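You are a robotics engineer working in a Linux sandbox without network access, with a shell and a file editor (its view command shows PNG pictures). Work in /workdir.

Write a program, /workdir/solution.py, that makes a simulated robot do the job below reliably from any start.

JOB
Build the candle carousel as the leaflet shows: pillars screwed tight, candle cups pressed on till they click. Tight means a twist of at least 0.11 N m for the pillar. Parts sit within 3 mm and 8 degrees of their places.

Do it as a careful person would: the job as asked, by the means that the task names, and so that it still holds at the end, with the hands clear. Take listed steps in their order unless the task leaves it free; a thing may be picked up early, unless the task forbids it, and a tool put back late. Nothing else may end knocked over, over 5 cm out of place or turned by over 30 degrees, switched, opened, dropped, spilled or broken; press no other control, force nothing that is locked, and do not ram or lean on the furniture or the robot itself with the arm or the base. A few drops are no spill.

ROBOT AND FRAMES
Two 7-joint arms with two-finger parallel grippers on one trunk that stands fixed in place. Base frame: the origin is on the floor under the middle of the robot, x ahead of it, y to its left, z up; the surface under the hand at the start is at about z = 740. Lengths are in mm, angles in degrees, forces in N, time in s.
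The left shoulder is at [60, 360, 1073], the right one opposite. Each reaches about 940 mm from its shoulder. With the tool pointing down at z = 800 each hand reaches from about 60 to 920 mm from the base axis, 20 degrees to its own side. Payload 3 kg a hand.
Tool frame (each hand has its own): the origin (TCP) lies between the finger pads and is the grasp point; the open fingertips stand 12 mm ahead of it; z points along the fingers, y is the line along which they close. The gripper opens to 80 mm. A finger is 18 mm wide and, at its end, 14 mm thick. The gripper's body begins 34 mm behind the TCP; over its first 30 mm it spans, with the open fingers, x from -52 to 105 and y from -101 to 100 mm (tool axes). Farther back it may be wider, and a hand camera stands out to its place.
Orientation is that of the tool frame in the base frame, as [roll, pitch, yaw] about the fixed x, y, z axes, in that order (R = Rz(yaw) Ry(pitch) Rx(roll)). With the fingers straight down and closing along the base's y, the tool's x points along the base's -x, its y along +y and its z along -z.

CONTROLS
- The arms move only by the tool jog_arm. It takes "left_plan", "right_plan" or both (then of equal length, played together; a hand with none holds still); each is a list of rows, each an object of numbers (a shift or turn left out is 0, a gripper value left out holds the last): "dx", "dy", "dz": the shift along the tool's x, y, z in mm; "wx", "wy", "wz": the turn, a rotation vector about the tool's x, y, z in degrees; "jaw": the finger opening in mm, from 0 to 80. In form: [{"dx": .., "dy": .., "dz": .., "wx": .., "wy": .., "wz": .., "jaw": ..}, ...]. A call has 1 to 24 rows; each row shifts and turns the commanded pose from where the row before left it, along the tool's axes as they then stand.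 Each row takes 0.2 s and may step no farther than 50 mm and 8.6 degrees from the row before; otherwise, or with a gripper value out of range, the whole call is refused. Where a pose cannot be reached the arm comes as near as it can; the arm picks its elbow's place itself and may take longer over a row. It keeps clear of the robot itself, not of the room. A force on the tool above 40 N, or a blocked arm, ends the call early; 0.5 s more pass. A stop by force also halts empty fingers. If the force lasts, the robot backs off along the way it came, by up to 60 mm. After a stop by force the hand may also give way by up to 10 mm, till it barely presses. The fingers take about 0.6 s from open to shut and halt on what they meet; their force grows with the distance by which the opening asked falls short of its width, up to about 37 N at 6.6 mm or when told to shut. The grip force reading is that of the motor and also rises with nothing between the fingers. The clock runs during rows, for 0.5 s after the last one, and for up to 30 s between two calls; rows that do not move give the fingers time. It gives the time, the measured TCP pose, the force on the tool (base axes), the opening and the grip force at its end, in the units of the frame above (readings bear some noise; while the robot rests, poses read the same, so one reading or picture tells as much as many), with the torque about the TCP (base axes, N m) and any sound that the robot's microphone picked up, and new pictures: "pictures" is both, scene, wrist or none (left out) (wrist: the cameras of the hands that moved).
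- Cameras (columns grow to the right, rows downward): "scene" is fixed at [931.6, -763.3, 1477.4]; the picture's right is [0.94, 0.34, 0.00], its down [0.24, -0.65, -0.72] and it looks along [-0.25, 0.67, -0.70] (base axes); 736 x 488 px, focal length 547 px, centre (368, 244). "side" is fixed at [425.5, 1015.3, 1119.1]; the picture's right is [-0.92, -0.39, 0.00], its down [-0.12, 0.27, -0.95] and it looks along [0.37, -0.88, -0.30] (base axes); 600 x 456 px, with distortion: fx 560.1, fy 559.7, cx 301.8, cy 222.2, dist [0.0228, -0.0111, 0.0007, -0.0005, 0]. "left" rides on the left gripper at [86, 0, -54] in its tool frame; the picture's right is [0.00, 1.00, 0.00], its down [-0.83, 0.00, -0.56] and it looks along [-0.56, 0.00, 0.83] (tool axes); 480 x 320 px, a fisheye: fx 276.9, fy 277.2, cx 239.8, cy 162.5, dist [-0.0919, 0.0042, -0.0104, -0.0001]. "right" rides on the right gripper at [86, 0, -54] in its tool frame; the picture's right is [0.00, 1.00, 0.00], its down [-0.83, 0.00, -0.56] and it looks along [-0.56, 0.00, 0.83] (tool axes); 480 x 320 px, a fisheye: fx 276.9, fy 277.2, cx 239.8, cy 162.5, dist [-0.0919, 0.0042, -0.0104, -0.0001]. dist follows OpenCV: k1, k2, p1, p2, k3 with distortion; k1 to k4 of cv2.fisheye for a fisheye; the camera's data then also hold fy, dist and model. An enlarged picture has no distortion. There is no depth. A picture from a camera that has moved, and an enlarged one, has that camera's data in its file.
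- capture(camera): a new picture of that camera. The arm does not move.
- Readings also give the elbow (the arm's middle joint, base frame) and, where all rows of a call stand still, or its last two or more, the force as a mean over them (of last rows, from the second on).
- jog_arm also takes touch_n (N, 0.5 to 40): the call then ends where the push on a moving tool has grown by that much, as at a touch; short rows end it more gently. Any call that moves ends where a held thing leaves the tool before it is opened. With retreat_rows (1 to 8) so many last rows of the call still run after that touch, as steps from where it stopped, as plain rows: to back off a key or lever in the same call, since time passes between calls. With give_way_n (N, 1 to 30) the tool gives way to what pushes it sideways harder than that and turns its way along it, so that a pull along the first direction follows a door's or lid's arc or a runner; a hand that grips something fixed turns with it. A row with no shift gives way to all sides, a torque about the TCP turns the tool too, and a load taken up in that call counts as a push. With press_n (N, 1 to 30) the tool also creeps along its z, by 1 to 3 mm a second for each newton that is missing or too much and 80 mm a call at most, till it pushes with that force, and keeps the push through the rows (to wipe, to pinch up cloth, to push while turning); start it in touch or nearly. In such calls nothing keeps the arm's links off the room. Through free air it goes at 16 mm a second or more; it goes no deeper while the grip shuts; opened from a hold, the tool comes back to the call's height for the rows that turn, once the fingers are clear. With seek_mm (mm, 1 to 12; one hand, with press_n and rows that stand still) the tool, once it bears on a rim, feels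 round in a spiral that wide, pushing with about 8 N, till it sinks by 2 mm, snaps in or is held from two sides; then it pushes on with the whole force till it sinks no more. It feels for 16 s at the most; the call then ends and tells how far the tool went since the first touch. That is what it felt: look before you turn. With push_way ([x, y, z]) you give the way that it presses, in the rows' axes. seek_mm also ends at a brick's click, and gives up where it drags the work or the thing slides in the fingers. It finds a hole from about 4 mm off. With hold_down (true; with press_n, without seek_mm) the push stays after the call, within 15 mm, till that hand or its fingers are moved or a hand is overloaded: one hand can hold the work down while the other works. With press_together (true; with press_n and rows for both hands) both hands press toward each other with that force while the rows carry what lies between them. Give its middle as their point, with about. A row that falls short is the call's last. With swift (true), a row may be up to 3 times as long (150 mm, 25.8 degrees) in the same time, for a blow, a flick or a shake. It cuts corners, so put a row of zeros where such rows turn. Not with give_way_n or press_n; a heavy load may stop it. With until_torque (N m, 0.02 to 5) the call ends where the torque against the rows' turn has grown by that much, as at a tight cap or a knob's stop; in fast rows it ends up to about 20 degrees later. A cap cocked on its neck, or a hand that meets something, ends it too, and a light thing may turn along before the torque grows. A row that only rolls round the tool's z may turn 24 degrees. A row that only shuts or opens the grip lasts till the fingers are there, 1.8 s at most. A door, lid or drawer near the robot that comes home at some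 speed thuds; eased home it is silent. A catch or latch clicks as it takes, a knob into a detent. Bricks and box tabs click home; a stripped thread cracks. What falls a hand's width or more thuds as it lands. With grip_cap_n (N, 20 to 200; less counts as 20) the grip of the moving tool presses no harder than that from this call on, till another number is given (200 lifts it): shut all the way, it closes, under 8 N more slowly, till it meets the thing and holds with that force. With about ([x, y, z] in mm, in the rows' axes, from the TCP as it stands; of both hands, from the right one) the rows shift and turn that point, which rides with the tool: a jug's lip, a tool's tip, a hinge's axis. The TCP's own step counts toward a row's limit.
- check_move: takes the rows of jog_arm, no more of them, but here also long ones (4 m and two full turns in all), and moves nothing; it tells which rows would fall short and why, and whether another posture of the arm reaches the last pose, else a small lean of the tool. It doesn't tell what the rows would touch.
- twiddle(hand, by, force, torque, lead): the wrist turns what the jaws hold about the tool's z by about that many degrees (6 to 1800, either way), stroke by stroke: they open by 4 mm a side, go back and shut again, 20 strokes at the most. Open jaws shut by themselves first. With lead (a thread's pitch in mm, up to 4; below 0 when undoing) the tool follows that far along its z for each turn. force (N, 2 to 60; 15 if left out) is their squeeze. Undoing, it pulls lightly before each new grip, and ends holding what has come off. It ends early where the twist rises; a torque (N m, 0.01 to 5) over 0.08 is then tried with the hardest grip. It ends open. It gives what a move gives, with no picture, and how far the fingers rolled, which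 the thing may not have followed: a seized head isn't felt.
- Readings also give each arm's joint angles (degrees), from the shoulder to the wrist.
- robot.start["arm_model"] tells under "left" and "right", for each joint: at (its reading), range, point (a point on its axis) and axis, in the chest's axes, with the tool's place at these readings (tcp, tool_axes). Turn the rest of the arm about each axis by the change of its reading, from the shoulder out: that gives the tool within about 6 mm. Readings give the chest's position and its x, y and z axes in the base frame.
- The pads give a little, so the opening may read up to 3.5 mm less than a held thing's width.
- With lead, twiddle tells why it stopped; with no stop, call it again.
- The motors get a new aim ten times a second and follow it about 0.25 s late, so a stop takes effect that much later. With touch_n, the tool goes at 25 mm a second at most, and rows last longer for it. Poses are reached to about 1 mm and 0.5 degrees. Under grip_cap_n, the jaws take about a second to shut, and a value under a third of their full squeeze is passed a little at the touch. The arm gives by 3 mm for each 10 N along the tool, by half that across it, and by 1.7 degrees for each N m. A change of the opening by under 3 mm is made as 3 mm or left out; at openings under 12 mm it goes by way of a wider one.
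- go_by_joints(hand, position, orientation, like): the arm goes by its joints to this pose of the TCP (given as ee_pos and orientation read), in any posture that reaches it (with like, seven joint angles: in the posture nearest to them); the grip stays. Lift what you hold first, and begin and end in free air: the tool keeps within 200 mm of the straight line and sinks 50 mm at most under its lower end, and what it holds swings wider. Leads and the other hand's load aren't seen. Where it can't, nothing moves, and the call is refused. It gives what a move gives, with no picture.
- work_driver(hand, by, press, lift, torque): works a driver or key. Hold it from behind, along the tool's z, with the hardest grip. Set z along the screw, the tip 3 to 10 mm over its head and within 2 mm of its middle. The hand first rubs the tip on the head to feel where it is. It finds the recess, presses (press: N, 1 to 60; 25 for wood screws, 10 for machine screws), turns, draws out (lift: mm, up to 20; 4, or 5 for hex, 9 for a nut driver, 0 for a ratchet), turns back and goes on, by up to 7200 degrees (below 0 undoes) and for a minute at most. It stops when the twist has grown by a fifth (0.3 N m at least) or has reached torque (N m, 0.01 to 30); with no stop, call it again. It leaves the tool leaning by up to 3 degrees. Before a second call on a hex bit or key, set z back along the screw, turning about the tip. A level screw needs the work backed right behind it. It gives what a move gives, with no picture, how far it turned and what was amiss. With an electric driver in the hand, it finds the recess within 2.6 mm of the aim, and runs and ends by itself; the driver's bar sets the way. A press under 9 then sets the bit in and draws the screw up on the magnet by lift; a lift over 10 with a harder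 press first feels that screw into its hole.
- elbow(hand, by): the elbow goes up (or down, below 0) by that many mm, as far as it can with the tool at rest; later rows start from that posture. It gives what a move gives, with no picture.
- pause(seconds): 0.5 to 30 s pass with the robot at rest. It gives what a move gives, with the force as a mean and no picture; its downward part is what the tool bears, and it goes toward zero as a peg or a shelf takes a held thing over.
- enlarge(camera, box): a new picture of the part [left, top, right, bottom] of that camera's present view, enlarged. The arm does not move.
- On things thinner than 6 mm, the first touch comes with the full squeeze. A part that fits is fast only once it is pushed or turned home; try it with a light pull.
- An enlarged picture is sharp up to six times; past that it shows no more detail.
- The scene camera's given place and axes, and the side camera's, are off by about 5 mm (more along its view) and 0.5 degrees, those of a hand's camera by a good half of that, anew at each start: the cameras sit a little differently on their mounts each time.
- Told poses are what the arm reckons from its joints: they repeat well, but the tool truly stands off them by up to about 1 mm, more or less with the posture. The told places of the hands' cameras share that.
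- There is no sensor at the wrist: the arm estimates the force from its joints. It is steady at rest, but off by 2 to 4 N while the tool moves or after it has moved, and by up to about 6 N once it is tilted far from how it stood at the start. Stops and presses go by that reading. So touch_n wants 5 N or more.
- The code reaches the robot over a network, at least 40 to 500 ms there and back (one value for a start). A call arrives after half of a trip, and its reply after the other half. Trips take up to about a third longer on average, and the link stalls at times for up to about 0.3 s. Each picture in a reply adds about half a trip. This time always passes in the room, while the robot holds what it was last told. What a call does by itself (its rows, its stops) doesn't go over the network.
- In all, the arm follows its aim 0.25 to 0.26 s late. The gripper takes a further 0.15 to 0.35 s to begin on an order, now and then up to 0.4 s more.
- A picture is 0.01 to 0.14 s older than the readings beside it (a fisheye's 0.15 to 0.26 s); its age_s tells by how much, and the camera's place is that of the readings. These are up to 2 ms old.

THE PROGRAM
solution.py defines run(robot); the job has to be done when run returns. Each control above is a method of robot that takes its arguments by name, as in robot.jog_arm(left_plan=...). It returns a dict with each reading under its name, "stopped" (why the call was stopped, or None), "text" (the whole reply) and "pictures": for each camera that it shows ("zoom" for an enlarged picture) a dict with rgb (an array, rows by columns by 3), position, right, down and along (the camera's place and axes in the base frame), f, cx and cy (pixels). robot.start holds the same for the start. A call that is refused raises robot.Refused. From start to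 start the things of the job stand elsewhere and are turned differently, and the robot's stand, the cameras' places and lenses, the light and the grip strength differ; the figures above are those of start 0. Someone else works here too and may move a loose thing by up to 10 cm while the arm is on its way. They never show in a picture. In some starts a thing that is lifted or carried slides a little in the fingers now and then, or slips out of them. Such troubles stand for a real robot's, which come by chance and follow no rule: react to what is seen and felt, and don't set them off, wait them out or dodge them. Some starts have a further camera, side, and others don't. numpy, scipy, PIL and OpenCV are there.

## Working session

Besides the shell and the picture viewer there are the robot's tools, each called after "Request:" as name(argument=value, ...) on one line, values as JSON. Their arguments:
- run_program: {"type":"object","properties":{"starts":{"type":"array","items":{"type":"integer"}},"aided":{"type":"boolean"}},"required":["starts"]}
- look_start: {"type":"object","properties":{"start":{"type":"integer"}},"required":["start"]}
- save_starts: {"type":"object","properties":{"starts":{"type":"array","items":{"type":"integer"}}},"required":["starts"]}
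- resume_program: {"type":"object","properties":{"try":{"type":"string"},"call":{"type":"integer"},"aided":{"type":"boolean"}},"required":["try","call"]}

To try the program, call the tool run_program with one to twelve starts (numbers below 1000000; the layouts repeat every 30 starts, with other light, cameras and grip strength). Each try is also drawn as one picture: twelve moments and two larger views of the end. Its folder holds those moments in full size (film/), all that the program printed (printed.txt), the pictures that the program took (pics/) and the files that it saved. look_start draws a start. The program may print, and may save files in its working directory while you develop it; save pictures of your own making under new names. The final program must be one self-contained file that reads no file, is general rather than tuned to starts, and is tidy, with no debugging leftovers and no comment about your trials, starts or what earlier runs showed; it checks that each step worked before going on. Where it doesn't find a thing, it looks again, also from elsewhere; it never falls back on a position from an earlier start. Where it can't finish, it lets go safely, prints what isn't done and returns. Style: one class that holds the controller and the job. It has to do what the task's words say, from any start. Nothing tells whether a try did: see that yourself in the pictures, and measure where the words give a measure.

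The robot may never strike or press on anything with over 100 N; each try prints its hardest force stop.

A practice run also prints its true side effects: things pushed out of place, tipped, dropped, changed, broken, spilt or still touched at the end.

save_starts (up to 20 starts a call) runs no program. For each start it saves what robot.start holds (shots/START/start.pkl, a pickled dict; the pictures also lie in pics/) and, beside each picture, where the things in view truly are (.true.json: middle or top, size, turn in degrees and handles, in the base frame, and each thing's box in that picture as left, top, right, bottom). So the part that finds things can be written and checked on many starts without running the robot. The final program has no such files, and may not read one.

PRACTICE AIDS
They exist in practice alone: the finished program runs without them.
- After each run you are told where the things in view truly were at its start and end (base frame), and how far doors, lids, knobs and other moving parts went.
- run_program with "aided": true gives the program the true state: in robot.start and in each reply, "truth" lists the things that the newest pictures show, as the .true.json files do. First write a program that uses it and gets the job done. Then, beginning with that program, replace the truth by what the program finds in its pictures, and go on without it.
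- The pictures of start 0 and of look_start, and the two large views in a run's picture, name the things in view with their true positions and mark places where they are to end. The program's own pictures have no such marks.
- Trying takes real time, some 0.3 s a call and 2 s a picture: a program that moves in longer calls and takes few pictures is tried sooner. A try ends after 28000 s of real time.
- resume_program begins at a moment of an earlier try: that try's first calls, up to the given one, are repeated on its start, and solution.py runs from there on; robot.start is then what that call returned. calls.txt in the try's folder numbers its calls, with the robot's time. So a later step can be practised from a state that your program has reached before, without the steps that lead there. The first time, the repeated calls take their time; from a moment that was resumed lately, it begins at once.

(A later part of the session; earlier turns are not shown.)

```bash
cd /workdir; cat src/3_move.py
```

```text
    # ------------------------------------------------------------------ moving

    def tool(self, hand):
        pose = shift(*self.reading[hand + '_ee_pos'])
        pose[:3, :3] = Rotation.from_euler('xyz', self.reading[hand + '_orientation'], degrees=True).as_matrix()
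        return pose

    def jog(self, hand, rows, **options):
        """Plays rows, and returns why they were stopped, or None."""
        for first in range(0, len(rows), 24):
            self.reading.update(self.robot.jog_arm(**{hand + '_plan': rows[first:first + 24]}, **options))
            if self.reading['stopped']:
                break
        off = np.linalg.inv(self.aims[hand]) @ self.tool(hand)
        if self.reading['stopped'] or 'press_n' in options or np.linalg.norm(off[:3, 3]) > 4:
            self.aims[hand] = self.tool(hand)
        if self.held and hand == self.active:
            self.put_at(self.held, self.tool(hand) @ np.linalg.inv(self.grasp))
        return self.reading['stopped']

    def move(self, hand, poses, pace=45, **options):
        """Goes straight from pose to pose, by `pace` mm a row at most."""
        rows = []
        for pose in poses:
            change = np.linalg.inv(self.aims[hand]) @ pose
            way, spin = change[:3, 3], Rotation.from_matrix(change[:3, :3]).as_rotvec(degrees=True)
            number = int(max(np.linalg.norm(way) / pace, np.linalg.norm(spin) / 8)) + 1
            for k in range(number):
                step = np.r_[way @ turn(*spin * k / number)[:3, :3], spin] / number
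                rows.append(dict(zip(('dx', 'dy', 'dz', 'wx', 'wy', 'wz'), step.tolist())))
            self.aims[hand] = pose
        return self.jog(hand, rows, **options)

    def glide(self, hand, poses, pace=45, **options):
        """A move through free air, which ends at rest on its last pose."""
        for way in (poses, poses[-1:], poses[-1:]):
            if self.move(hand, [*way, poses[-1], poses[-1]], pace, **options):
                raise RuntimeError(f'the {hand} hand was stopped on its way: {self.reading["stopped"]}')
            if np.linalg.norm((self.tool(hand) - poses[-1])[:3, 3]) < 2:
                return
            self.aims[hand] = self.tool(hand)
        raise RuntimeError(f'the {hand} hand does not reach its goal')

    def jaws(self, hand, opening, **options):
        self.jog(hand, [{'jaw': opening}], **options)
        return self.reading[hand + '_opening']

    def headroom(self, hand, tools, joints, margin):
        """How far each tool pose must rise for the hand and its load to clear all else."""
        body, load = self.hand_body(self.reading[hand + '_opening']), []
        if self.held and hand == self.active:
            load = self.stack(self.held)
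            body = np.concatenate([body, *(carry(np.linalg.inv(self.tool(hand)) @ item.pose, skin(item.kind)) for item in load)])
        return self.lifts_needed(hand, tools, joints, body, self.relief(self.besides(*load), [margin]))[0]

    def travel(self, hand, goal, least=0.0):
        """Goes over everything to the lowest clear pose that lies at least so high above the goal."""
        ends = self.postures(hand, goal[None])[0]
        goal = shift(z=max(least, self.headroom(hand, goal[None], ends, 7.5)[0])) @ goal
        now, end = np.array(self.reading[hand + '_joint angles']), self.postures(hand, goal[None])[0][0]
        joints = np.linspace(now, end, 4 + 3 * int((abs(end - now) / (3, 3, 5, 4, 6, 6, 6.5)).max()))
        path = self.chain(hand, joints)[0]
        path[0], path[-1] = self.aims[hand], goal
        heights = maximum_filter1d(path[:, 2, 3] + np.maximum(self.headroom(hand, path, joints, 12) + 8, 0), 11)
        path[:, 2, 3] = np.minimum(np.maximum.accumulate(heights), np.maximum.accumulate(heights[::-1])[::-1])
        self.glide(hand, [path[0], *path[::3], path[-1], goal])

    def lookout(self, hand, straight_down):
        """Where a hand looks over the table from. Each survey looks from other places than the one before."""
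        side = HANDS[hand] * (330, 240, 420)[self.surveys % 3]
        return shift(720, side, 1050) @ pointing(0, 34) if straight_down else shift(620, side, 1100) @ pointing(180)

    def park(self, hand):
        self.travel(hand, shift(450, 540 * HANDS[hand], 1080) @ pointing(90 * HANDS[hand]))

    def use(self, hand):
        """Gives one hand the table to itself."""
        for other in HANDS:
            if other != hand and self.active in (None, other):
                self.park(other)
        self.active = hand

    def press(self, hand, force, rows, **options):
        """Presses straight down while the rows run."""
        down = (-self.tool(hand)[2, :3]).tolist()
        return self.jog(hand, rows, press_n=force, push_way=down, **options)

    # ------------------------------------------------------------------ looking

    def view_from(self, hand, picture):
        fingers = self.hand_parts(self.tool(hand), self.reading[hand + '_opening'])
        return self.make_view(picture, self.corrections[hand], fingers)

    def wide_view(self, hand):
        view = self.view_from(hand, self.robot.capture(camera=hand)['pictures'][hand])
        if hand not in self.greens:
            self.greens[hand] = self.table_colour(view)
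        return self.label(view, self.greens[hand])

    def close_view(self, hand, points):
        """An enlarged picture round these points."""
        lens = self.lenses[hand]
        pixels = self.fisheye(lens, carry(np.linalg.inv(self.tool(hand) @ self.mounts[hand]), points))
        half = np.clip(np.ptp(pixels, axis=0).max() / 2 + 12, 40, 158)
        middle = np.clip((pixels.min(0) + pixels.max(0)) / 2, half, np.array(lens['rgb'].shape[1::-1]) - half)
        frame = [round(edge) for edge in (*(middle - half), *(middle + half))]
        return self.view_from(hand, self.robot.enlarge(camera=hand, box=frame)['pictures']['zoom'])

    def calibrate(self, hand):
        """Finds how the hand's camera truly sits, from where it sees the open pads."""
        self.jaws(hand, 80)
        views = [self.close_view(hand, carry(self.tool(hand), box((-4, 16), (side * 36, side * 56), (-12, 8))))
                 for side in (-1, 1)]
        fingers, camera = views[0].screens, views[0].camera
        for view in views:
            view.screens = []
        before = fingers[0].pose
        if self.fit(fingers[:2], views, (6, 6, 11, 0, 0, 0.6), fingers[2:], camera) > 0.2:
            self.corrections[hand] = np.linalg.inv(camera) @ before @ np.linalg.inv(fingers[0].pose) @ camera

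    def locate(self, item, views, spread, frame=None, starts=(np.eye(4),), focus=None):
        """Fits a part, with what is fast on it, from the best of these first steps. Returns the support and the pose."""
        body, options = [item] + [other for other in self.parts if other.holder is item and other.fast], []
        frame = shift(*carry(item.pose, shape(item.kind).middle)) if frame is None else frame
        for start in starts:
            trial = [new_part(other.kind, frame @ start @ np.linalg.inv(frame) @ other.pose) for other in body]
            support = self.fit(trial, views, spread, self.besides(*body), frame @ start, 1500 // len(starts) + 200, focus)
            options.append((support, trial[0].pose if support > 0.06 else item.pose))
        return max(options, key=lambda option: option[0])

    def measure(self, item, *details, **options):
        """Locates a part and notes its pose. What stands on it goes along."""
        support, pose = self.locate(item, *details, **options)
        self.put_at(item, pose)
        return support

    def orient(self, item, views, within=180, off=6):
        """Finds where a part is and how it is turned, within so many mm and degrees of what is thought."""
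        within = min(within, PERIODS[item.kind] // 2)
        if item.kind == 'base':
            support = self.measure(item, views, (off, off, 0, 0, 0, 0))
            self.put_at(item, self.spot_studs(item, views[0], within))
            return support
        self.measure(item, views, (off, off, 0, 0, 0, 10), starts=[turn(z=angle) for angle in range(-within, within + 1, 15)])
        return self.measure(item, views, (2, 2, 0, 0, 0, 8))

    def spot_studs(self, base, view, within):
        """The turn of the base that lays its studs and pegs on the spots that stand out most from the wood."""
        poses = [base.pose @ turn(z=angle) for angle in np.arange(-within, within, 0.5)]
        spots = np.array([carry(pose, [seat[:3, 3] + (0, 0, 4) for seat in STUDS + PEGS]) for pose in poses])
        scale = view.focal / np.linalg.norm((view.camera - base.pose)[:3, 3])
        wood = np.log(cv2.medianBlur(np.uint8(view.rgb), 2 * int(9 * scale) + 1) + np.float32(8))
        odd = np.linalg.norm(cv2.GaussianBlur(np.log(view.rgb + 8), (0, 0), 0.7) - wood, axis=2)
        pixels = self.project(view, spots)
        odd = np.sqrt(self.sample(cv2.GaussianBlur(odd, (0, 0), 1.5 * scale), pixels))
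        seen = self.in_frame(view, pixels)
        seen &= self.in_sight(view, spots.reshape(-1, 3), self.besides(base) + view.screens).reshape(seen.shape)
        return poses[np.argmax((odd - np.median(odd[seen])) * seen @ (1.5, 1.5, 1, 1, 1, 1))]

    def measure_spin(self, view):
        """Finds how the platter is turned on its pin."""
        platter = self.the('platter')
        support, pose = self.locate(platter, [view], (2, 2, 0, 0, 0, 10))
        self.put_at(platter, platter.pose @ turn(z=heading(pose) - heading(platter.pose)))
        return support

    def seen(self, item, views):
        return self.likeness(item, views, self.besides(item))

    def glance(self, hand):
        """A wide view, in which every part has to stand where it is thought to."""
        view = self.wide_view(hand)
        for item in self.besides(self.held):
            if np.linalg.norm((item.pose - view.camera)[:3, 3]) < 400 and self.seen(item, [view]) < -0.25:
                item.doubtful = True
                raise RuntimeError(f'the {item.kind} is no longer where it was')
        return view

    def survey(self):
        """Looks over the table from four places, and finds whatever is not where it was."""
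        views, self.surveys = [], self.surveys + (self.inland is not None)
        for straight_down, hand in product((False, True), sorted(HANDS, key=lambda hand: hand != self.active)):
            self.travel(hand, self.lookout(hand, straight_down))
            if hand not in self.greens:
                self.calibrate(hand)
            views.append(self.wide_view(hand))
        self.active = None
        self.find_table(views)
        for item in self.parts:
            item.doubtful |= not item.holder and self.seen(item, views) < 0.25
        for item in sorted(self.parts, key=lambda item: item.holder is not None):
            if not item.fast and (item.doubtful or item.holder and self.seen(item, views) < -0.05):
                item.shaken = item.kind in WAISTS and item.pose[2, 3] > 0 and len(self.stack(item)) == 1
                self.find(item, views)
                if item.kind in PERIODS and not item.holder and lean(item.pose) < 45:
                    view = self.close_view('left' if item.pose[1, 3] > 0 else 'right', corners_of(item))
                    self.orient(item, [view], 180 if len(self.stack(item)) == 1 else 18)
            elif not item.holder:
                self.measure(item, views, (5, 5, 0, 0, 0, 4))
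            item.doubtful = False
        for item in self.parts:
            if item.shaken and not item.holder:
                self.inspect(item)
            item.shaken = False

    @staticmethod
    def distances(point):
        """How far each spot of the table's map is from a point."""
        rows, columns = np.indices((EXTENT[1] // 2, EXTENT[0] // 2)) * 2 * CELL
        return np.hypot(CORNER[0] + rows - point[0], CORNER[1] + columns - point[1])

    def find(self, item, views, within=np.inf):
        """Searches the table for a part, within so far of where it was. One that was shaken may have fallen over."""
        stack, before, small = self.stack(item), item.pose, shape(item.kind).radius < 35
        known = self.besides(*stack, *(upper for other in self.parts if other.doubtful for upper in self.stack(other)))
        region = (self.inland > 14) & (self.distances(corners_of(item).mean(0)) < within)
        families = [[turn(z=angle) for angle in TURNS.get(item.kind, range(0, 360, 6) if len(stack) > 1 else (0,))]]
        families += fallen_poses(item.kind) if item.shaken else []
        poses = [self.search(stack, shift(z=self.table) @ np.array(family), views, known, region) for family in families]
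        options, off = [], 5 if small else 25 if item.kind == 'leaflet' else 7
        for pose in [before, *poses]:
            self.put_at(item, pose)
            faces = small and not item.holder and (item.kind in SAME_AFTER or 45 < lean(pose) < 150)
            starts = [turn(z=angle) for angle in range(0, 360, 15 if faces else 360)]
            support = self.measure(item, views, (off, off, 0, 0, 0, 8), starts=starts)
            options.append((self.seen(item, views) + support + 0.05 * (pose is before), item.pose, pose is before))
        score, pose, stayed = max(options, key=lambda option: option[0])
        self.put_at(item, before if score <= 0.5 or stayed and item.holder else pose)
        if score <= 0.5:
            item.doubtful = True
            raise RuntimeError(f'the {item.kind} is not to be seen')
        item.holder = item.holder if stayed else None

    def inspect(self, item):
        """Looks at a part from two sides, from near by, to tell how it stands or lies and which way it faces."""
        ways, spot = list(product(HANDS, (60, 110, 170))), shift(*corners_of(item).mean(0)[:2], self.table)
        height = max(125, corners_of(item)[:, 2].max() - self.table + 30)
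        tools = np.array([[spot @ polar(back, angle, height) @ pointing(angle, -10) for angle in range(0, 360, 15)]
                          for _, back in ways])
        maps = self.relief(self.parts)
        eases = np.array([self.ease(hand, row, 60, maps) * (1 - back / 400) for (hand, back), row in zip(ways, tools)])
        both = np.minimum(eases, np.roll(eases, -4, 1)) + 0.01 * eases
        k, first = np.unravel_index(both.argmax(), both.shape)
        hand, wide, close = ways[k][0], [], []
        self.use(hand)
        for turn_of_view in [index % 24 for index in (first, first + 4) if eases[k, index % 24]]:
            self.travel(hand, tools[k, turn_of_view])
            wide.append(self.wide_view(hand))
            self.find(item, wide, 130)
            close.append(self.close_view(hand, corners_of(item)))
        if lean(item.pose) > 45:
            self.measure(item, wide + close, (3, 3, 8, 8, 8, 6))
        elif item.kind in PERIODS and self.orient(item, close) < 0.15:
            item.doubtful = True
            raise RuntimeError(f'the {item.kind} does not look as it should')
```

```bash
cd /workdir; sed -n 1,300p src/4_job.py
```

```text
    # ------------------------------------------------------------------ choosing

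    @staticmethod
    def gape(item, rough=False):
        """How wide the fingers open round a part."""
        return WIDTHS[item.kind] + 9 + 7 * (lean(item.pose) > 45 or rough and item.kind in ('house', 'dog'))

    def eases(self, item, pose, maps, rough=True):
        """For each hand, way to hold the part and like turn of it: how easily it is held at this pose."""
        tools = pose @ self.grasps(item.kind)
        eases, ways = np.zeros((2, *tools.shape[:2])), len(GRASPS[item.kind])
        eases[:, :ways] = [self.ease(hand, tools[:ways], self.gape(item), maps) for hand in HANDS]
        if rough and item.kind in ROUGH:
            eases[:, ways:] = [self.ease(hand, tools[ways:], self.gape(item, True), maps) for hand in HANDS]
        return eases

    def pair(self, item, take, leave):
        """The best hold that suits both ends: its score, hand and grasp, and the like turn that the part ends with."""
        grasps, ends = self.grasps(item.kind), np.array([take.max(2), leave.max(2)])
        tilts, rough = np.degrees(np.arcsin(grasps[:, 0, 2, 0])), np.arange(len(grasps)) >= len(GRASPS[item.kind])
        shallow = (grasps[:, 0, :2, 3] * grasps[:, 0, :2, 2]).sum(1) < -3
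        scores = 10 + np.minimum(ends.min(0), 7) + 0.1 * ends.sum(0) - 0.08 * abs(tilts) - 1.5 * (tilts > 1)
        scores = (scores - 3 * rough - 2 * shallow) * (ends.min(0) > 0)
        hand, way = np.unravel_index(scores.argmax(), scores.shape)
        grasp, other = (grasps[way, end[hand, way].argmax()] for end in (take, leave))
        return SimpleNamespace(score=scores.max(), hand=list(HANDS)[hand], grasp=grasp, rough=rough[way],
                               turn=other @ np.linalg.inv(grasp))

    def plan(self, item, goal):
        maps = self.relief(self.besides(item))
        return self.pair(item, self.eases(item, item.pose, maps, False), self.eases(item, goal, maps, False))

    def free_spots(self, item, hands, avoid=()):
        """Places on the table, within reach of these hands, to set a part down on: the roomiest near it first."""
        taken = self.relief(self.besides(item))[0] > self.table + 3
        room = cv2.distanceTransform(np.uint8(~taken), cv2.DIST_L2, 5)[::2, ::2] * CELL
        for pose in (self.the('base').pose, self.site, *avoid):
            room = np.minimum(room, self.distances(pose[:3, 3]) - 165)
        extent = carry(resting(item.kind, item.pose), shape(item.kind).corners)
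        room = np.minimum(room, self.inland + 10) - np.linalg.norm(extent[:, :2], axis=1).max()
        stretch = np.max([self.distances((60, 360 * HANDS[hand])) for hand in hands], 0)
        scores = np.minimum(room, 75) - 0.08 * self.distances(item.pose[:3, 3]) - 0.4 * np.maximum(stretch - 650, 0)
        scores[(room < 20) | (stretch > 790)] = -np.inf
        for _ in range(8):
            spot = CORNER + 2 * CELL * np.array(np.unravel_index(scores.argmax(), scores.shape))
            if np.isfinite(scores.max()):
                yield shift(*spot, self.table)
            scores[self.distances(spot) < 80] = -np.inf

    def roomy_pose(self, item, hand, grasp, attitudes, maps, angles=range(0, 360, 15)):
        """A pose on a free spot at which this hand can leave the part in one of these attitudes, or None."""
        for spot in self.free_spots(item, [hand]):
            poses = np.array([spot @ turn(z=angle) @ resting(item.kind, attitude) for attitude in attitudes for angle in angles])
            eases = self.ease(hand, poses @ grasp, self.gape(item), maps)
            if eases.any():
                return poses[np.where(eases, eases - 0.3 * np.array([lean(pose) for pose in poses]), -np.inf).argmax()]
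        return None

    def set_aside(self, item, goal=None, avoid=()):
        """Puts a part down on a free spot; if a goal is given, so that it can be taken from there to the goal."""
        maps = self.relief(self.besides(item))
        take = self.eases(item, item.pose, maps)
        leave = take if goal is None else self.eases(item, goal, maps, False)
        if not take.any() or not leave.any():
            return False
        hands = [hand for hand, *ends in zip(HANDS, take, leave) if all(end.any() for end in ends)][-1:] or HANDS
        for spot in self.free_spots(item, hands, avoid):
            options = []
            for angle in range(0, SAME_AFTER.get(item.kind, 15), 30):
                between = self.eases(item, spot @ turn(z=angle), maps)
                first, second = self.pair(item, take, between), self.pair(item, between, between if goal is None else leave)
                options.append((first.score * second.score, first, spot @ turn(z=angle) @ first.turn))
            score, first, pose = max(options, key=lambda option: option[0])
            if score > 0:
                self.pick(item, first)
                self.set_down(pose, heading(pose @ first.grasp))
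                if item.kind in ('house', 'dog'):
                    self.orient(item, [self.close_view(first.hand, corners_of(item))], 30, 3)
                return True
        return False

    def make_way(self, item, tools):
        """If the hands get to none of these poses round a part, sets aside one of the fewest parts that are to blame."""
        def eases(parts):
            maps = self.relief(parts)
            return np.concatenate([self.ease(hand, tools, self.gape(item), maps) for hand in HANDS])

        tools = tools.reshape(-1, 4, 4)
        near = [other for other in self.besides(item)
                if self.is_loose(other) and np.linalg.norm((other.pose - tools[0])[:2, 3]) < 330]
        at_best = eases(self.besides(item, *near))
        if eases(self.besides(item)).any() or not at_best.any():
            return False
        blocks = np.array([eases([other]) == 0 for other in near])
        way = np.argmin(np.where(at_best > 0, blocks.sum(0) - at_best / 20, np.inf))
        tool = tools[way % len(tools)]
        return any(self.set_aside(other, avoid=(tool, tool @ shift(z=-170)))
                   for other, blocking in zip(near, blocks[:, way]) if blocking)

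    def is_loose(self, item):
        return item.kind in GRASPS and item not in self.stack(self.the('base'))

    def stand_up(self, item):
        """Takes a fallen part across its axis and swings it upright; failing that, lays it so that this can be done."""
        maps, slant = self.relief(self.besides(item)), lean(item.pose)
        waist = (item.pose @ shift(z=WAISTS[item.kind]))[:3, 3]
        waist[2] = max(waist[2], self.table + 16.5)
        side = np.degrees(np.arctan2(item.pose[1, 2], item.pose[0, 2]))
        quarters = range(0, 360, 90 if item.kind == 'cup' else 180)
        ways = list(product(quarters, (0, -20, 20), (50, 42, 25, 0, -20, -31)))
        tools = np.array([shift(*waist) @ pointing(side + quarter + askew, tilt) for quarter, askew, tilt in ways])
        level, options = turn(z=-side) @ item.pose, []
        swings = [turn(y=end - slant) @ level for end in ((100, 115) if slant > 150 else range(0, 31, 6))]
        for hand in HANDS:
            for (quarter, askew, tilt), tool, take in zip(ways, tools, self.ease(hand, tools, self.gape(item), maps)):
                if take:
                    plan = SimpleNamespace(hand=hand, grasp=np.linalg.inv(item.pose) @ tool, rough=False)
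                    options.append((take - abs(askew) / 4 - abs(tilt) / 25 - 200, plan, [level], (-105, -90, -75, 75, 90, 105)))
                    if quarter % 180 == askew == 0 and abs(tilt) > 30:
                        options.append((take, plan, swings, range(0, 360, 15)))
        for _, plan, attitudes, angles in sorted(options, key=lambda option: -option[0]):
            pose = self.roomy_pose(item, plan.hand, plan.grasp, attitudes, maps, angles)
            if pose is not None:
                self.pick(item, plan)
                self.set_down(pose, heading(pose @ plan.grasp))
                item.doubtful = True
                return self.put_at(item, shift(*pose[:2, 3], self.table) if lean(pose) < 45 else pose)
        if not self.make_way(item, tools):
            raise RuntimeError(f'the fallen {item.kind} cannot be taken up')
        return self.stand_up(item)

    # ------------------------------------------------------------------ handling

    def pick(self, item, plan, rise=30):
        hand, self.opened = plan.hand, self.gape(item, plan.rough)
        self.use(hand)
        self.jaws(hand, self.opened)
        self.travel(hand, item.pose @ plan.grasp, 55)
        view, item.doubtful = self.glance(hand), True
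        turns = 12 if lean(item.pose) > 45 else 5 * (item.kind in (*SAME_AFTER, 'platter', 'fan'))
        if self.measure(item, [view], (7, 7, 0, 0, 0, turns)) < 0.12 or self.seen(item, [view]) < 0.1:
            raise RuntimeError(f'the {item.kind} is not where it was')
        tool = item.pose @ plan.grasp
        self.glide(hand, [shift(z=(self.aims[hand] - tool)[2, 3]) @ tool, tool], 8, touch_n=9)
        if not 0.45 * WIDTHS[item.kind] < self.jaws(hand, 0) < self.opened - 3:
            raise RuntimeError(f'the fingers missed the {item.kind}')
        self.held, self.origin, item.holder, item.doubtful = item, (item.pose, item.holder), None, False
        self.grasp = np.linalg.inv(item.pose) @ self.tool(hand)
        if plan.rough and item.kind in ('house', 'dog'):
            self.orient(item, [self.close_view(hand, corners_of(item))], 45, 3)
            self.grasp = np.linalg.inv(item.pose) @ self.tool(hand)
        if rise:
            self.lift(rise)
        self.measure_held(self.held_view(), rise > 0)

    def held_view(self):
        """A view of the held part, and of where it would hang if it had slid."""
        form, pose = shape(self.held.kind), self.held.pose
        if form.radius > 80:
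            return self.wide_view(self.active)
        return self.close_view(self.active, np.concatenate([carry(shift(z=z) @ pose, form.corners) for z in (0, -24)]))

    def measure_held(self, view, slides=True):
        """Finds how the part sits in the fingers, which it may have slid and swung in. Flat sides lie square in them."""
        item, tool = self.held, self.tool(self.active)
        if self.reading[self.active + '_opening'] < 3:
            raise RuntimeError(f'the {item.kind} has slipped out of the fingers')
        frame = shift(*tool[:3, 3]) @ turn(z=heading(tool))
        form = shape(item.kind)
        turns = 5 if item.kind in ('platter', 'fan') or lean(item.pose) > 45 else 1.5 * (item.kind == 'beam')
        sway = 1.5 * (item.kind in ('candle', 'pillar'))
        support, pose = self.locate(item, [view], (3, 2, 2 if form.radius < 35 else slides, sway, 0, turns), frame)
        if slides and item.kind != 'base':
            self.put_at(item, pose)
            self.measure(item, [view], (7, 1, 5, 0, 12, 0), frame, [shift(z=z) for z in (0, -8, -16, -24)])
            gain = self.measure(item, [view], (2, 1, 2, sway / 2, 4, turns), frame) - support
            change = np.linalg.norm(carry(item.pose, form.corners) - carry(pose, form.corners), axis=1).max()
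            if gain > 0.06 and change > 3.5:
                pose = item.pose
        self.put_at(item, pose)
        self.grasp = np.linalg.inv(pose) @ tool

    def lift(self, height):
        self.glide(self.active, [shift(z=height) @ self.aims[self.active]], 5 + height / 8)

    def touch_down(self, goal):
        """Lowers the held part till it bears, allowing for how far the hand has settled beside its aim."""
        tool = shift(*(self.aims[self.active] - self.tool(self.active))[:2, 3]) @ goal @ self.grasp
        if not self.move(self.active, [shift(z=5) @ tool], 2.5, touch_n=6):
            self.move(self.active, [shift(z=-3) @ tool], 1, touch_n=6)
        if self.reading[self.active + '_opening'] < 3:
            raise RuntimeError(f'the {self.held.kind} has slipped out of the fingers')

    def release(self, holder=None):
        item, hand = self.held, self.active
        self.held, item.holder = None, holder
        self.jaws(hand, self.opened)
        self.lift(45)

    def set_down(self, pose, azimuth):
        """Sets the held part on the table at this pose, turned so that the hand's camera is toward the azimuth."""
        item, hand, spot = self.held, self.active, shift(*carry(pose, shape(self.held.kind).middle))
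        pose = spot @ turn(z=azimuth - heading(pose @ self.grasp)) @ np.linalg.inv(spot) @ pose
        self.travel(hand, pose @ self.grasp, 25)
        self.measure_held(self.held_view())
        self.touch_down(pose)
        self.put_at(item, shift(*(item.pose - pose)[:2, 3]) @ pose)
        self.release()

    def let_go(self):
        """Frees the hand after a mishap. What it still holds is put on a free spot; what it lost has to be found."""
        item, hand = self.held, self.active
        if item:
            item.doubtful = True
            with suppress(RuntimeError):
                self.measure_held(self.held_view())
                attitude = item.pose if lean(item.pose) > 45 else np.eye(4)
                pose = self.roomy_pose(item, hand, self.grasp, [attitude], self.relief(self.besides(item)))
                if pose is not None and item.kind != 'base' and self.origin[1] is not self.the('base'):
                    return self.set_down(pose, heading(pose @ self.grasp))
            if self.held and self.reading[hand + '_opening'] > 3:
                self.move(hand, [shift(z=self.table - item.pose[2, 3] - 5) @ self.aims[hand]], 3, touch_n=6)
            elif self.held:
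                self.put_at(item, self.origin[0])
                item.holder = self.origin[1]
        self.held = None
        if hand:
            self.jaws(hand, self.opened)
            self.move(hand, [shift(z=50) @ self.aims[hand]], 10)

    def slide(self, item, goal, rise):
        """Carries the base, or turns the platter, along a low and straight way."""
        holder, angle, way = item.holder, wrap(heading(goal) - heading(item.pose)), (goal - item.pose)[:3, 3]
        shares = np.linspace(0, 1, 3 + int(abs(angle) / 14))
        path = np.array([shift(*way * share) @ item.pose @ turn(z=angle * share) for share in shares])
        maps = self.relief(self.besides(*self.stack(item)))
        eases = np.min([self.eases(item, pose, maps, False) for pose in path], 0)
        plan = self.pair(item, eases, eases)
        if plan.score <= 0:
            return False
        self.pick(item, plan, 0)
        self.glide(plan.hand, shift(*(item.pose - path[0])[:2, 3], rise) @ path @ self.grasp, 15)
        if rise:
            self.touch_down(goal)
        self.put_at(item, goal)
        self.release(holder)
        self.lift(70 if rise else 10)
        view = self.glance(plan.hand)
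        self.measure(self.the('base'), [view], (6, 6, 0, 0, 0, 0))
        if (self.measure_spin(view) if holder else self.orient(item, [view], 180, 2)) < 0.15:
            item.doubtful = True
            raise RuntimeError(f'the {item.kind} is not where it was put')
        return True

    def fetch(self, items, holder, seat):
        """Takes up the handiest of these parts so that it can go to the seat; returns the seat, with its like turn."""
        for _ in range(7):
            goal = holder.pose @ seat
            options = [(self.plan(item, goal), item) for item in items]
            plan, item = max(options, key=lambda option: option[0].score * (1 + option[1].pose[1, 3] / 2000))
            if plan.score > 0:
                self.pick(item, plan)
                return seat @ plan.turn
            grasps = self.grasps(item.kind)
            if not (any(self.set_aside(item, goal) for item in items)
                    or self.make_way(item, goal @ grasps[:len(GRASPS[item.kind])])
                    or any(self.make_way(item, item.pose @ grasps) for item in items)):
                break
        raise RuntimeError(f'no way was found to bring the {items[0].kind} to its place')

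    def sight_seat(self, holder, seat, view):
        """Where a close view shows a stud, a peg or a cup."""
        def near(points):
            return np.linalg.norm(points[:, :2] - seat[:2, 3], axis=1) < 15.5

        return self.locate(holder, [view], (4, 4, 0, 0, 0, 0), holder.pose @ seat, focus=near)[1] @ seat

    def sight_ring(self, goal, view):
        """Measures the held figure's foot and the ring below it in one view; returns where the ring is."""
        item, facing = self.held, shift(z=4) @ turn(z=heading(self.tool(self.active)))
        foot, ring = new_part(item.kind, item.pose), new_part('ring', goal)
        for spread in ((5, 3, 4, 5, 5, 0), (1.5, 1, 1.5, 3, 3, 0)):
            self.fit([foot], [view], spread, [], shift(*foot.pose[:3, 3]) @ facing, 4000, lambda points: points[:, 2] < 8.5)
        for spread in ((4, 4, 3, 0, 0, 0), (1.5, 1, 1.5, 0, 0, 0)):
            self.fit([ring], [view], spread, [foot], shift(*ring.pose[:3, 3]) @ facing, 3000)
        self.put_at(item, shift(*(foot.pose - item.pose)[:3, 3]) @ item.pose)
        self.grasp, self.bare_tint = np.linalg.inv(item.pose) @ self.tool(self.active), self.foot_tint(view)
        return polar(0.3, heading(facing)) @ ring.pose

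    def foot_tint(self, view):
        """How blue, against red, the view is low on the held figure's foot. The ring is bluer than the foot."""
        front = shift(*self.held.pose[:3, 3]) @ turn(z=heading(self.tool(self.active)))
        points = carry(front, [polar(11, angle, z)[:3, 3] for angle in range(-40, 41, 10) for z in (1.2, 1.8, 2.4)])
        red, _, blue = self.sample(view.rgb, self.project(view, points)[None])[0].T
        return np.median(np.log((blue + 4) / (red + 4)))

    def line_up(self, holder, seat):
        """Looks at the seat and at the held part; returns the pose that the part is to be brought to."""
        item, hand, goal = self.held, self.active, holder.pose @ seat
```

```bash
cd /workdir; sed -n 300,600p src/4_job.py
```

```text
        item, hand, goal = self.held, self.active, holder.pose @ seat
        hover = shift(z=DEPTHS[item.kind] + 22) @ goal @ self.grasp
        if item.kind in ('beam', 'fan'):
            platter = self.the('platter')
            self.glide(hand, [hover @ shift(y=45)], 15, touch_n=9)
            view = self.wide_view(hand)
            self.measure_held(view)
            self.measure(self.the('base'), [view], (3, 3, 0, 0, 0, 2), focus=lambda points: points[:, 2] > 60)
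            view, goal = self.close_view(hand, carry(platter.pose, lathe((20, 120), (20, 175)))), holder.pose @ seat
            shaft = self.locate(platter, [view], (2, 2, 0, 2, 2, 0), platter.pose, focus=lambda points: points[:, 2] > 110)[1]
            return shift(*(shaft @ shift(z=170) - goal)[:2, 3]) @ goal
        hides_seat = item.kind == 'pillar' or item.kind == 'cup' and hover[2, 0] > 0.1
        self.glide(hand, [polar(-8 * hides_seat, heading(hover)) @ hover], 8, touch_n=9)
        view = self.close_view(hand, np.concatenate([carry(pose, lathe((15, 0), (15, 25))) for pose in (goal, item.pose)]))
        self.measure_held(view, False)
        if item.kind in RINGS:
            return self.sight_ring(goal, view)
        return goal if item.kind == 'platter' else self.sight_seat(holder, seat, view)

    def is_seated(self, goal):
        """Whether the held part, which bears on something, has gone home. A cup is pressed till it clicks."""
        item, hand = self.held, self.active
        if (item.pose - goal)[2, 3] > ENTERED[item.kind]:
            return False
        if item.kind in RINGS:
            return self.foot_tint(self.close_view(hand, carry(goal, lathe((18, -4), (18, 20))))) > self.bare_tint + 0.15
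        if item.kind == 'cup':
            for force in (14, 20, 26, 30):
                self.press(hand, force, [{}] * 8)
                if any(sound in self.reading['text'] for sound in ('snap', 'click')):
                    return True
            return False
        return True

    def insert(self, holder, seat):
        """Sets the held part into or onto its seat. Where it bears too high, it is lifted and tried a little aside."""
        item, hand, depth = self.held, self.active, DEPTHS[self.held.kind]
        self.travel(hand, holder.pose @ seat @ self.grasp, depth + 35)
        for x, y in PECKS:
            view = self.glance(hand)
            if self.measure(self.the('base'), [view], (5, 5, 0, 0, 0, 0)) < 0.12:
                raise RuntimeError('the base is not where it was')
            if item.kind in RINGS:
                self.measure_spin(view)
            self.measure_held(self.held_view())
            tools = (holder.pose @ seat @ self.grasp)[None]
            if not self.ease(hand, tools, self.opened - 4, self.relief(self.besides(item)), 0):
                raise RuntimeError(f'the {item.kind} sits badly in the fingers')
            aside = shift(*carry(turn(z=heading(self.tool(hand))), (x, y, 0)))
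            goal = aside @ self.line_up(holder, seat)
            self.glide(hand, [shift(z=depth + 4) @ goal @ self.grasp], 8, touch_n=9)
            if item.kind == 'beam' and not self.move(hand, [shift(z=26) @ goal @ self.grasp], 2.5, touch_n=6):
                goal = aside @ holder.pose @ seat
                self.glide(hand, [shift(z=22) @ goal @ self.grasp])
            if (item.pose - goal)[2, 3] < 30:
                self.touch_down(goal)
                self.press(hand, 6, [{}] * (3 + int((item.pose - goal)[2, 3] / 3)))
                if self.is_seated(goal):
                    return
            self.lift(depth + 22 - (item.pose - goal)[2, 3])
        raise RuntimeError(f'the {item.kind} does not go into its place')

    # ------------------------------------------------------------------ the job

    def in_the_way(self, site):
        """What stands on the base's way to a site, or too near that site."""
        base, found = self.the('base'), []
        line = np.linspace(base.pose[:2, 3], site[:2, 3], 12)
        for item in self.besides(base):
            points = carry(item.pose, np.concatenate(shape(item.kind).dots)[::5])
            gaps = np.linalg.norm(points[:, None, :2] - line, axis=2)
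            wanted = np.interp(points[:, 2] - self.table, (30, 45, 140, 165), (122, 135, 150, 190))
            if gaps[:, 2:].min() < 116 or (gaps[:, -1] < wanted).any():
                found.append(item)
        return found

    def choose_site(self):
        """A place for the base within easy reach of both hands, with its studs in line with the right arm."""
        def trouble(spot):
            weights = [100 if item.holder or item.kind not in GRASPS else 1 + shape(item.kind).radius / 80
                       for item in self.in_the_way(spot)]
            return sum(weights) + np.hypot(spot[0, 3] - 660, (spot[1, 3] + 30) / 2) / 40

        spots = [shift(x, y, self.table) for x in range(648, 700, 12) for y in range(-110, 50, 10)]
        angles = np.array((10, 0, -10, -18))
        sites = np.array([[spot @ turn(z=angle) for angle in angles] for spot in spots])
        fixed = [item for item in self.parts if item.kind in ('leaflet', 'rack', 'candle')]
        at_ring = self.ease('right', sites @ shift(y=-34, z=56) @ pointing(-90, -33), 35, self.relief(fixed))
        at_stud = self.postures('right', (sites @ shift(70, z=180) @ pointing(0)).reshape(-1, 4, 4))[1]
        troubles = (np.array([[trouble(spot)] for spot in spots]) + 0.5 * np.maximum(7 - at_ring, 0)
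                    + np.maximum(10 - at_stud.reshape(at_ring.shape), 0) - angles / 50)
        return sites[np.unravel_index(troubles.argmin(), troubles.shape)]

    def gather(self):
        """Fetches nearer each part that the hands will no longer get to once the pillars and the platter stand."""
        towers = [new_part('pillar', self.site @ turn(z=angle) @ seat) for angle in (-25, 0, 10) for seat in STUDS]
        towers.append(new_part('platter', self.site @ shift(z=24)))
        maps = self.relief(towers + [item for item in self.parts if item.kind in ('leaflet', 'rack')])
        for item in self.parts:
            if self.is_loose(item) and not item.holder and not self.eases(item, item.pose, maps).any():
                for _ in range(4):
                    if self.set_aside(item) or not self.make_way(item, item.pose @ self.grasps(item.kind)):
                        break

    def draw_base_near(self):
        """Clears the site and brings the bare base there."""
        base = self.the('base')
        for _ in range(3):
            self.put_at(base, base.pose @ turn(z=180 * (abs(wrap(heading(self.site) - heading(base.pose))) > 90)))
            for item in self.in_the_way(self.site):
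                if item.kind in GRASPS and not item.holder and not self.set_aside(item):
                    raise RuntimeError(f'the {item.kind} cannot be cleared away')
            off = np.linalg.inv(self.site) @ base.pose
            if abs(heading(off)) < 7 and np.linalg.norm(off[:2, 3]) < 12:
                return
            if not self.slide(base, self.site, 8):
                break
        raise RuntimeError('the base cannot be brought within reach')

    def wind_back(self, collar, angle):
        """Lets go, stands the hand upright and rolls it to so many degrees before the middle of its wrist's range."""
        hand = self.active
        self.jaws(hand, 31)
        self.glide(hand, [collar @ pointing(heading(self.aims[hand]))], 8)
        roll = (self.reading[hand + '_joint angles'][6] + 45) * HANDS[hand] - angle
        self.aims[hand] = self.aims[hand] @ turn(z=roll)
        number = int(abs(roll) / 23.5) + 1
        self.jog(hand, [{'wz': roll / number}] * number)

    def base_swing(self, pillar):
        """Rises from a pillar and measures by how many degrees the base has swung round it."""
        base, before = self.the('base'), heading(self.the('base').pose)
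        self.jaws(self.active, 31)
        self.lift(85)
        view = self.wide_view(self.active)
        self.measure(base, [view], (3, 3, 0, 0, 0, 10), pillar.pose, [turn(z=angle) for angle in range(0, -61, -15)])
        self.measure(base, [view], (2, 2, 0, 0, 0, 3))
        return wrap(before - heading(base.pose))

    def resists(self, pillar, angle):
        """Turns a pillar between the fingers; returns whether it stopped them as a tight one does, or took the base along."""
        hand = self.active
        self.reading.update(self.robot.twiddle(hand=hand, by=angle, force=20, torque=TIGHT, lead=1))
        self.aims[hand] = tool = self.tool(hand)
        if 'twist' in (self.reading['stopped'] or ''):
            return True
        swing = self.base_swing(pillar)
        self.glide(hand, [tool], 10, touch_n=9)
        return swing > 6

    def screw(self, pillar, strokes):
        """Runs a pillar down on its stud by long strokes, feels for the thread's end, nips it up and tries the twist."""
        hand, base = self.active, self.the('base')
        collar = shift(*pillar.pose[:2, 3], base.pose[2, 3] + 143)
        self.wind_back(collar, 120 if strokes else 0)
        for left in reversed(range(strokes)):
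            self.jaws(hand, 0)
            if self.jog(hand, [{'wz': 24}] * 10 + [{'dz': 0.6}, {'jaw': 31}] + [{'wz': -24}] * (10 if left else 8)):
                raise RuntimeError('a pillar does not turn')
        self.aims[hand] = self.tool(hand)
        for angle in [130] * (strokes > 0) + [45] * 26:
            if self.resists(pillar, angle):
                self.wind_back(shift(z=-2) @ collar, 0)
                self.jaws(hand, 0)
                self.press(hand, 9, [{}] * 2 + [{'wz': 3}] * 4)
                if self.resists(pillar, 8):
                    break
        else:
            raise RuntimeError('a pillar does not come tight')
        pillar.fast = True
        self.base_swing(pillar)

    def tighten(self, pillar):
        """Comes back to a pillar that stands on its stud but is not yet tight."""
        self.use('right')
        self.jaws('right', 31)
        self.travel('right', shift(*pillar.pose[:2, 3], self.table + 143) @ pointing(-90), 55)
        self.measure(self.the('base'), [self.glance('right')], (5, 5, 0, 0, 0, 5))
        self.glide('right', [shift(*(pillar.pose - self.aims['right'])[:2, 3]) @ self.aims['right']])
        self.screw(pillar, 0)

    def present_ring(self, item, platter, seat):
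        """Turns the platter so that the hand gets to a ring between the pillars."""
        now, options = platter.pose, []
        take = self.eases(item, item.pose, self.relief(self.besides(item)))
        for angle in range(-180, 180, 10):
            self.put_at(platter, now @ turn(z=angle))
            x, y = (np.linalg.inv(self.the('base').pose) @ platter.pose @ seat)[:2, 3]
            if abs(y) > 1.43 * abs(x):
                leave = self.eases(item, platter.pose @ seat, self.relief(self.besides(item)), False)
                handy = leave * (take.any((1, 2), keepdims=True) | ~take.any())
                plans = (self.pair(item, *ends) for ends in ((leave, leave), (handy, handy), (take, leave)))
                options.append((np.dot((1, 0.3, 0.3), [plan.score for plan in plans]), angle))
        self.put_at(platter, now)
        scores, angles = np.array(options).T
        angle = angles[np.argmax(scores + 0.3 * np.minimum(np.roll(scores, 1), np.roll(scores, -1)) + (angles == 0))]
        if angle and not self.slide(platter, now @ turn(z=angle), 0):
            raise RuntimeError('the platter cannot be turned')

    def square_platter(self):
        """Turns the platter to stand between the pillars as it does in the leaflet."""
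        platter = self.the('platter')
        angle = wrap(heading(self.the('base').pose) - heading(platter.pose), 180)
        if abs(angle) > 4:
            self.slide(platter, platter.pose @ turn(z=angle), 0)

    def mount(self, kind, holder, seat):
        """Brings a part of this kind to its seat and fixes it there."""
        items = [item for item in self.parts if item.kind == kind and self.is_loose(item)]
        if kind in ('house', 'dog'):
            self.inspect(items[0])
        if kind in RINGS:
            self.present_ring(items[0], holder, seat)
        if kind == 'beam':
            self.square_platter()
        seat = self.fetch(items, holder, seat)
        item, hand = self.held, self.active
        self.insert(holder, seat)
        if kind == 'pillar':
            self.put_at(holder, shift(*(item.pose - holder.pose @ seat)[:2, 3]) @ holder.pose)
        self.held, item.holder, item.pose, item.fast = None, holder, holder.pose @ seat, kind == 'cup'
        if kind == 'pillar':
            return self.screw(item, 4)
        self.jaws(hand, self.opened)
        self.lift(50)
        view = self.glance(hand)
        self.measure(self.the('base'), [view], (4, 4, 0, 0, 0, 1))
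        if self.seen(item, [view]) < 0.1:
            item.doubtful = True
            raise RuntimeError(f'the {kind} has not stayed in its place')

    def empty_seats(self):
        """The leaflet's steps that are still to do, in its order: a kind of part, its holder and its pose on that."""
        base, platter = self.the('base'), self.the('platter')
        cups = [item for item in self.stack(base) if item.kind == 'cup']
        seats = [*(('pillar', base, seat) for seat in STUDS), ('platter', base, shift(z=24)),
                 *((kind, platter, seat) for kind, seat in RINGS.items()), *(('cup', base, seat) for seat in PEGS),
                 *(('candle', cup, shift(z=12)) for cup in cups), ('beam', base, shift(z=145)), ('fan', platter, shift(z=154))]
        return [(kind, holder, seat) for kind, holder, seat in seats
                if not any(item.kind == kind and item.holder is holder
                           and np.linalg.norm((item.pose - holder.pose @ seat)[:3, 3]) < 20 for item in self.parts)]

    def slack_pillars(self):
        return [item for item in self.stack(self.the('base')) if item.kind == 'pillar' and not item.fast]

    def work(self):
        """Looks over the table and does what is left. Returns True if that look found nothing left to do."""
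        self.survey()
        if self.site is None:
            self.site = self.choose_site()
        for item in self.parts:
            if lean(item.pose) > 45:
                self.stand_up(item)
                return False
        if not self.empty_seats():
            return True
        if len(self.stack(self.the('base'))) == 1:
            self.gather()
            self.draw_base_near()
        for pillar in self.slack_pillars():
            self.tighten(pillar)
        while self.empty_seats():
            self.mount(*self.empty_seats()[0])
        return False

    def run(self):
        """Works on till the carousel is seen to be whole, or till several rounds in a row have got no further."""
        fewest, idle, done = np.inf, 0, False
        while idle < 8 and not done:
            try:
                done = self.work()
            except Exception as mishap:
                print(f'Looking again, because {mishap}.')
                with suppress(Exception):
                    self.let_go()
            left = len(self.empty_seats())
            fewest, idle = min(fewest, left), idle + 1 if left >= fewest else 0
        for hand in HANDS:
            with suppress(Exception):
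                self.park(hand)
        undone = [f'place a {kind}' for kind, _, _ in self.empty_seats()] + ['tighten a pillar' for _ in self.slack_pillars()]
        print('The carousel is built.' if done else f'Not done: {", ".join(undone) or "the last check"}.')
```

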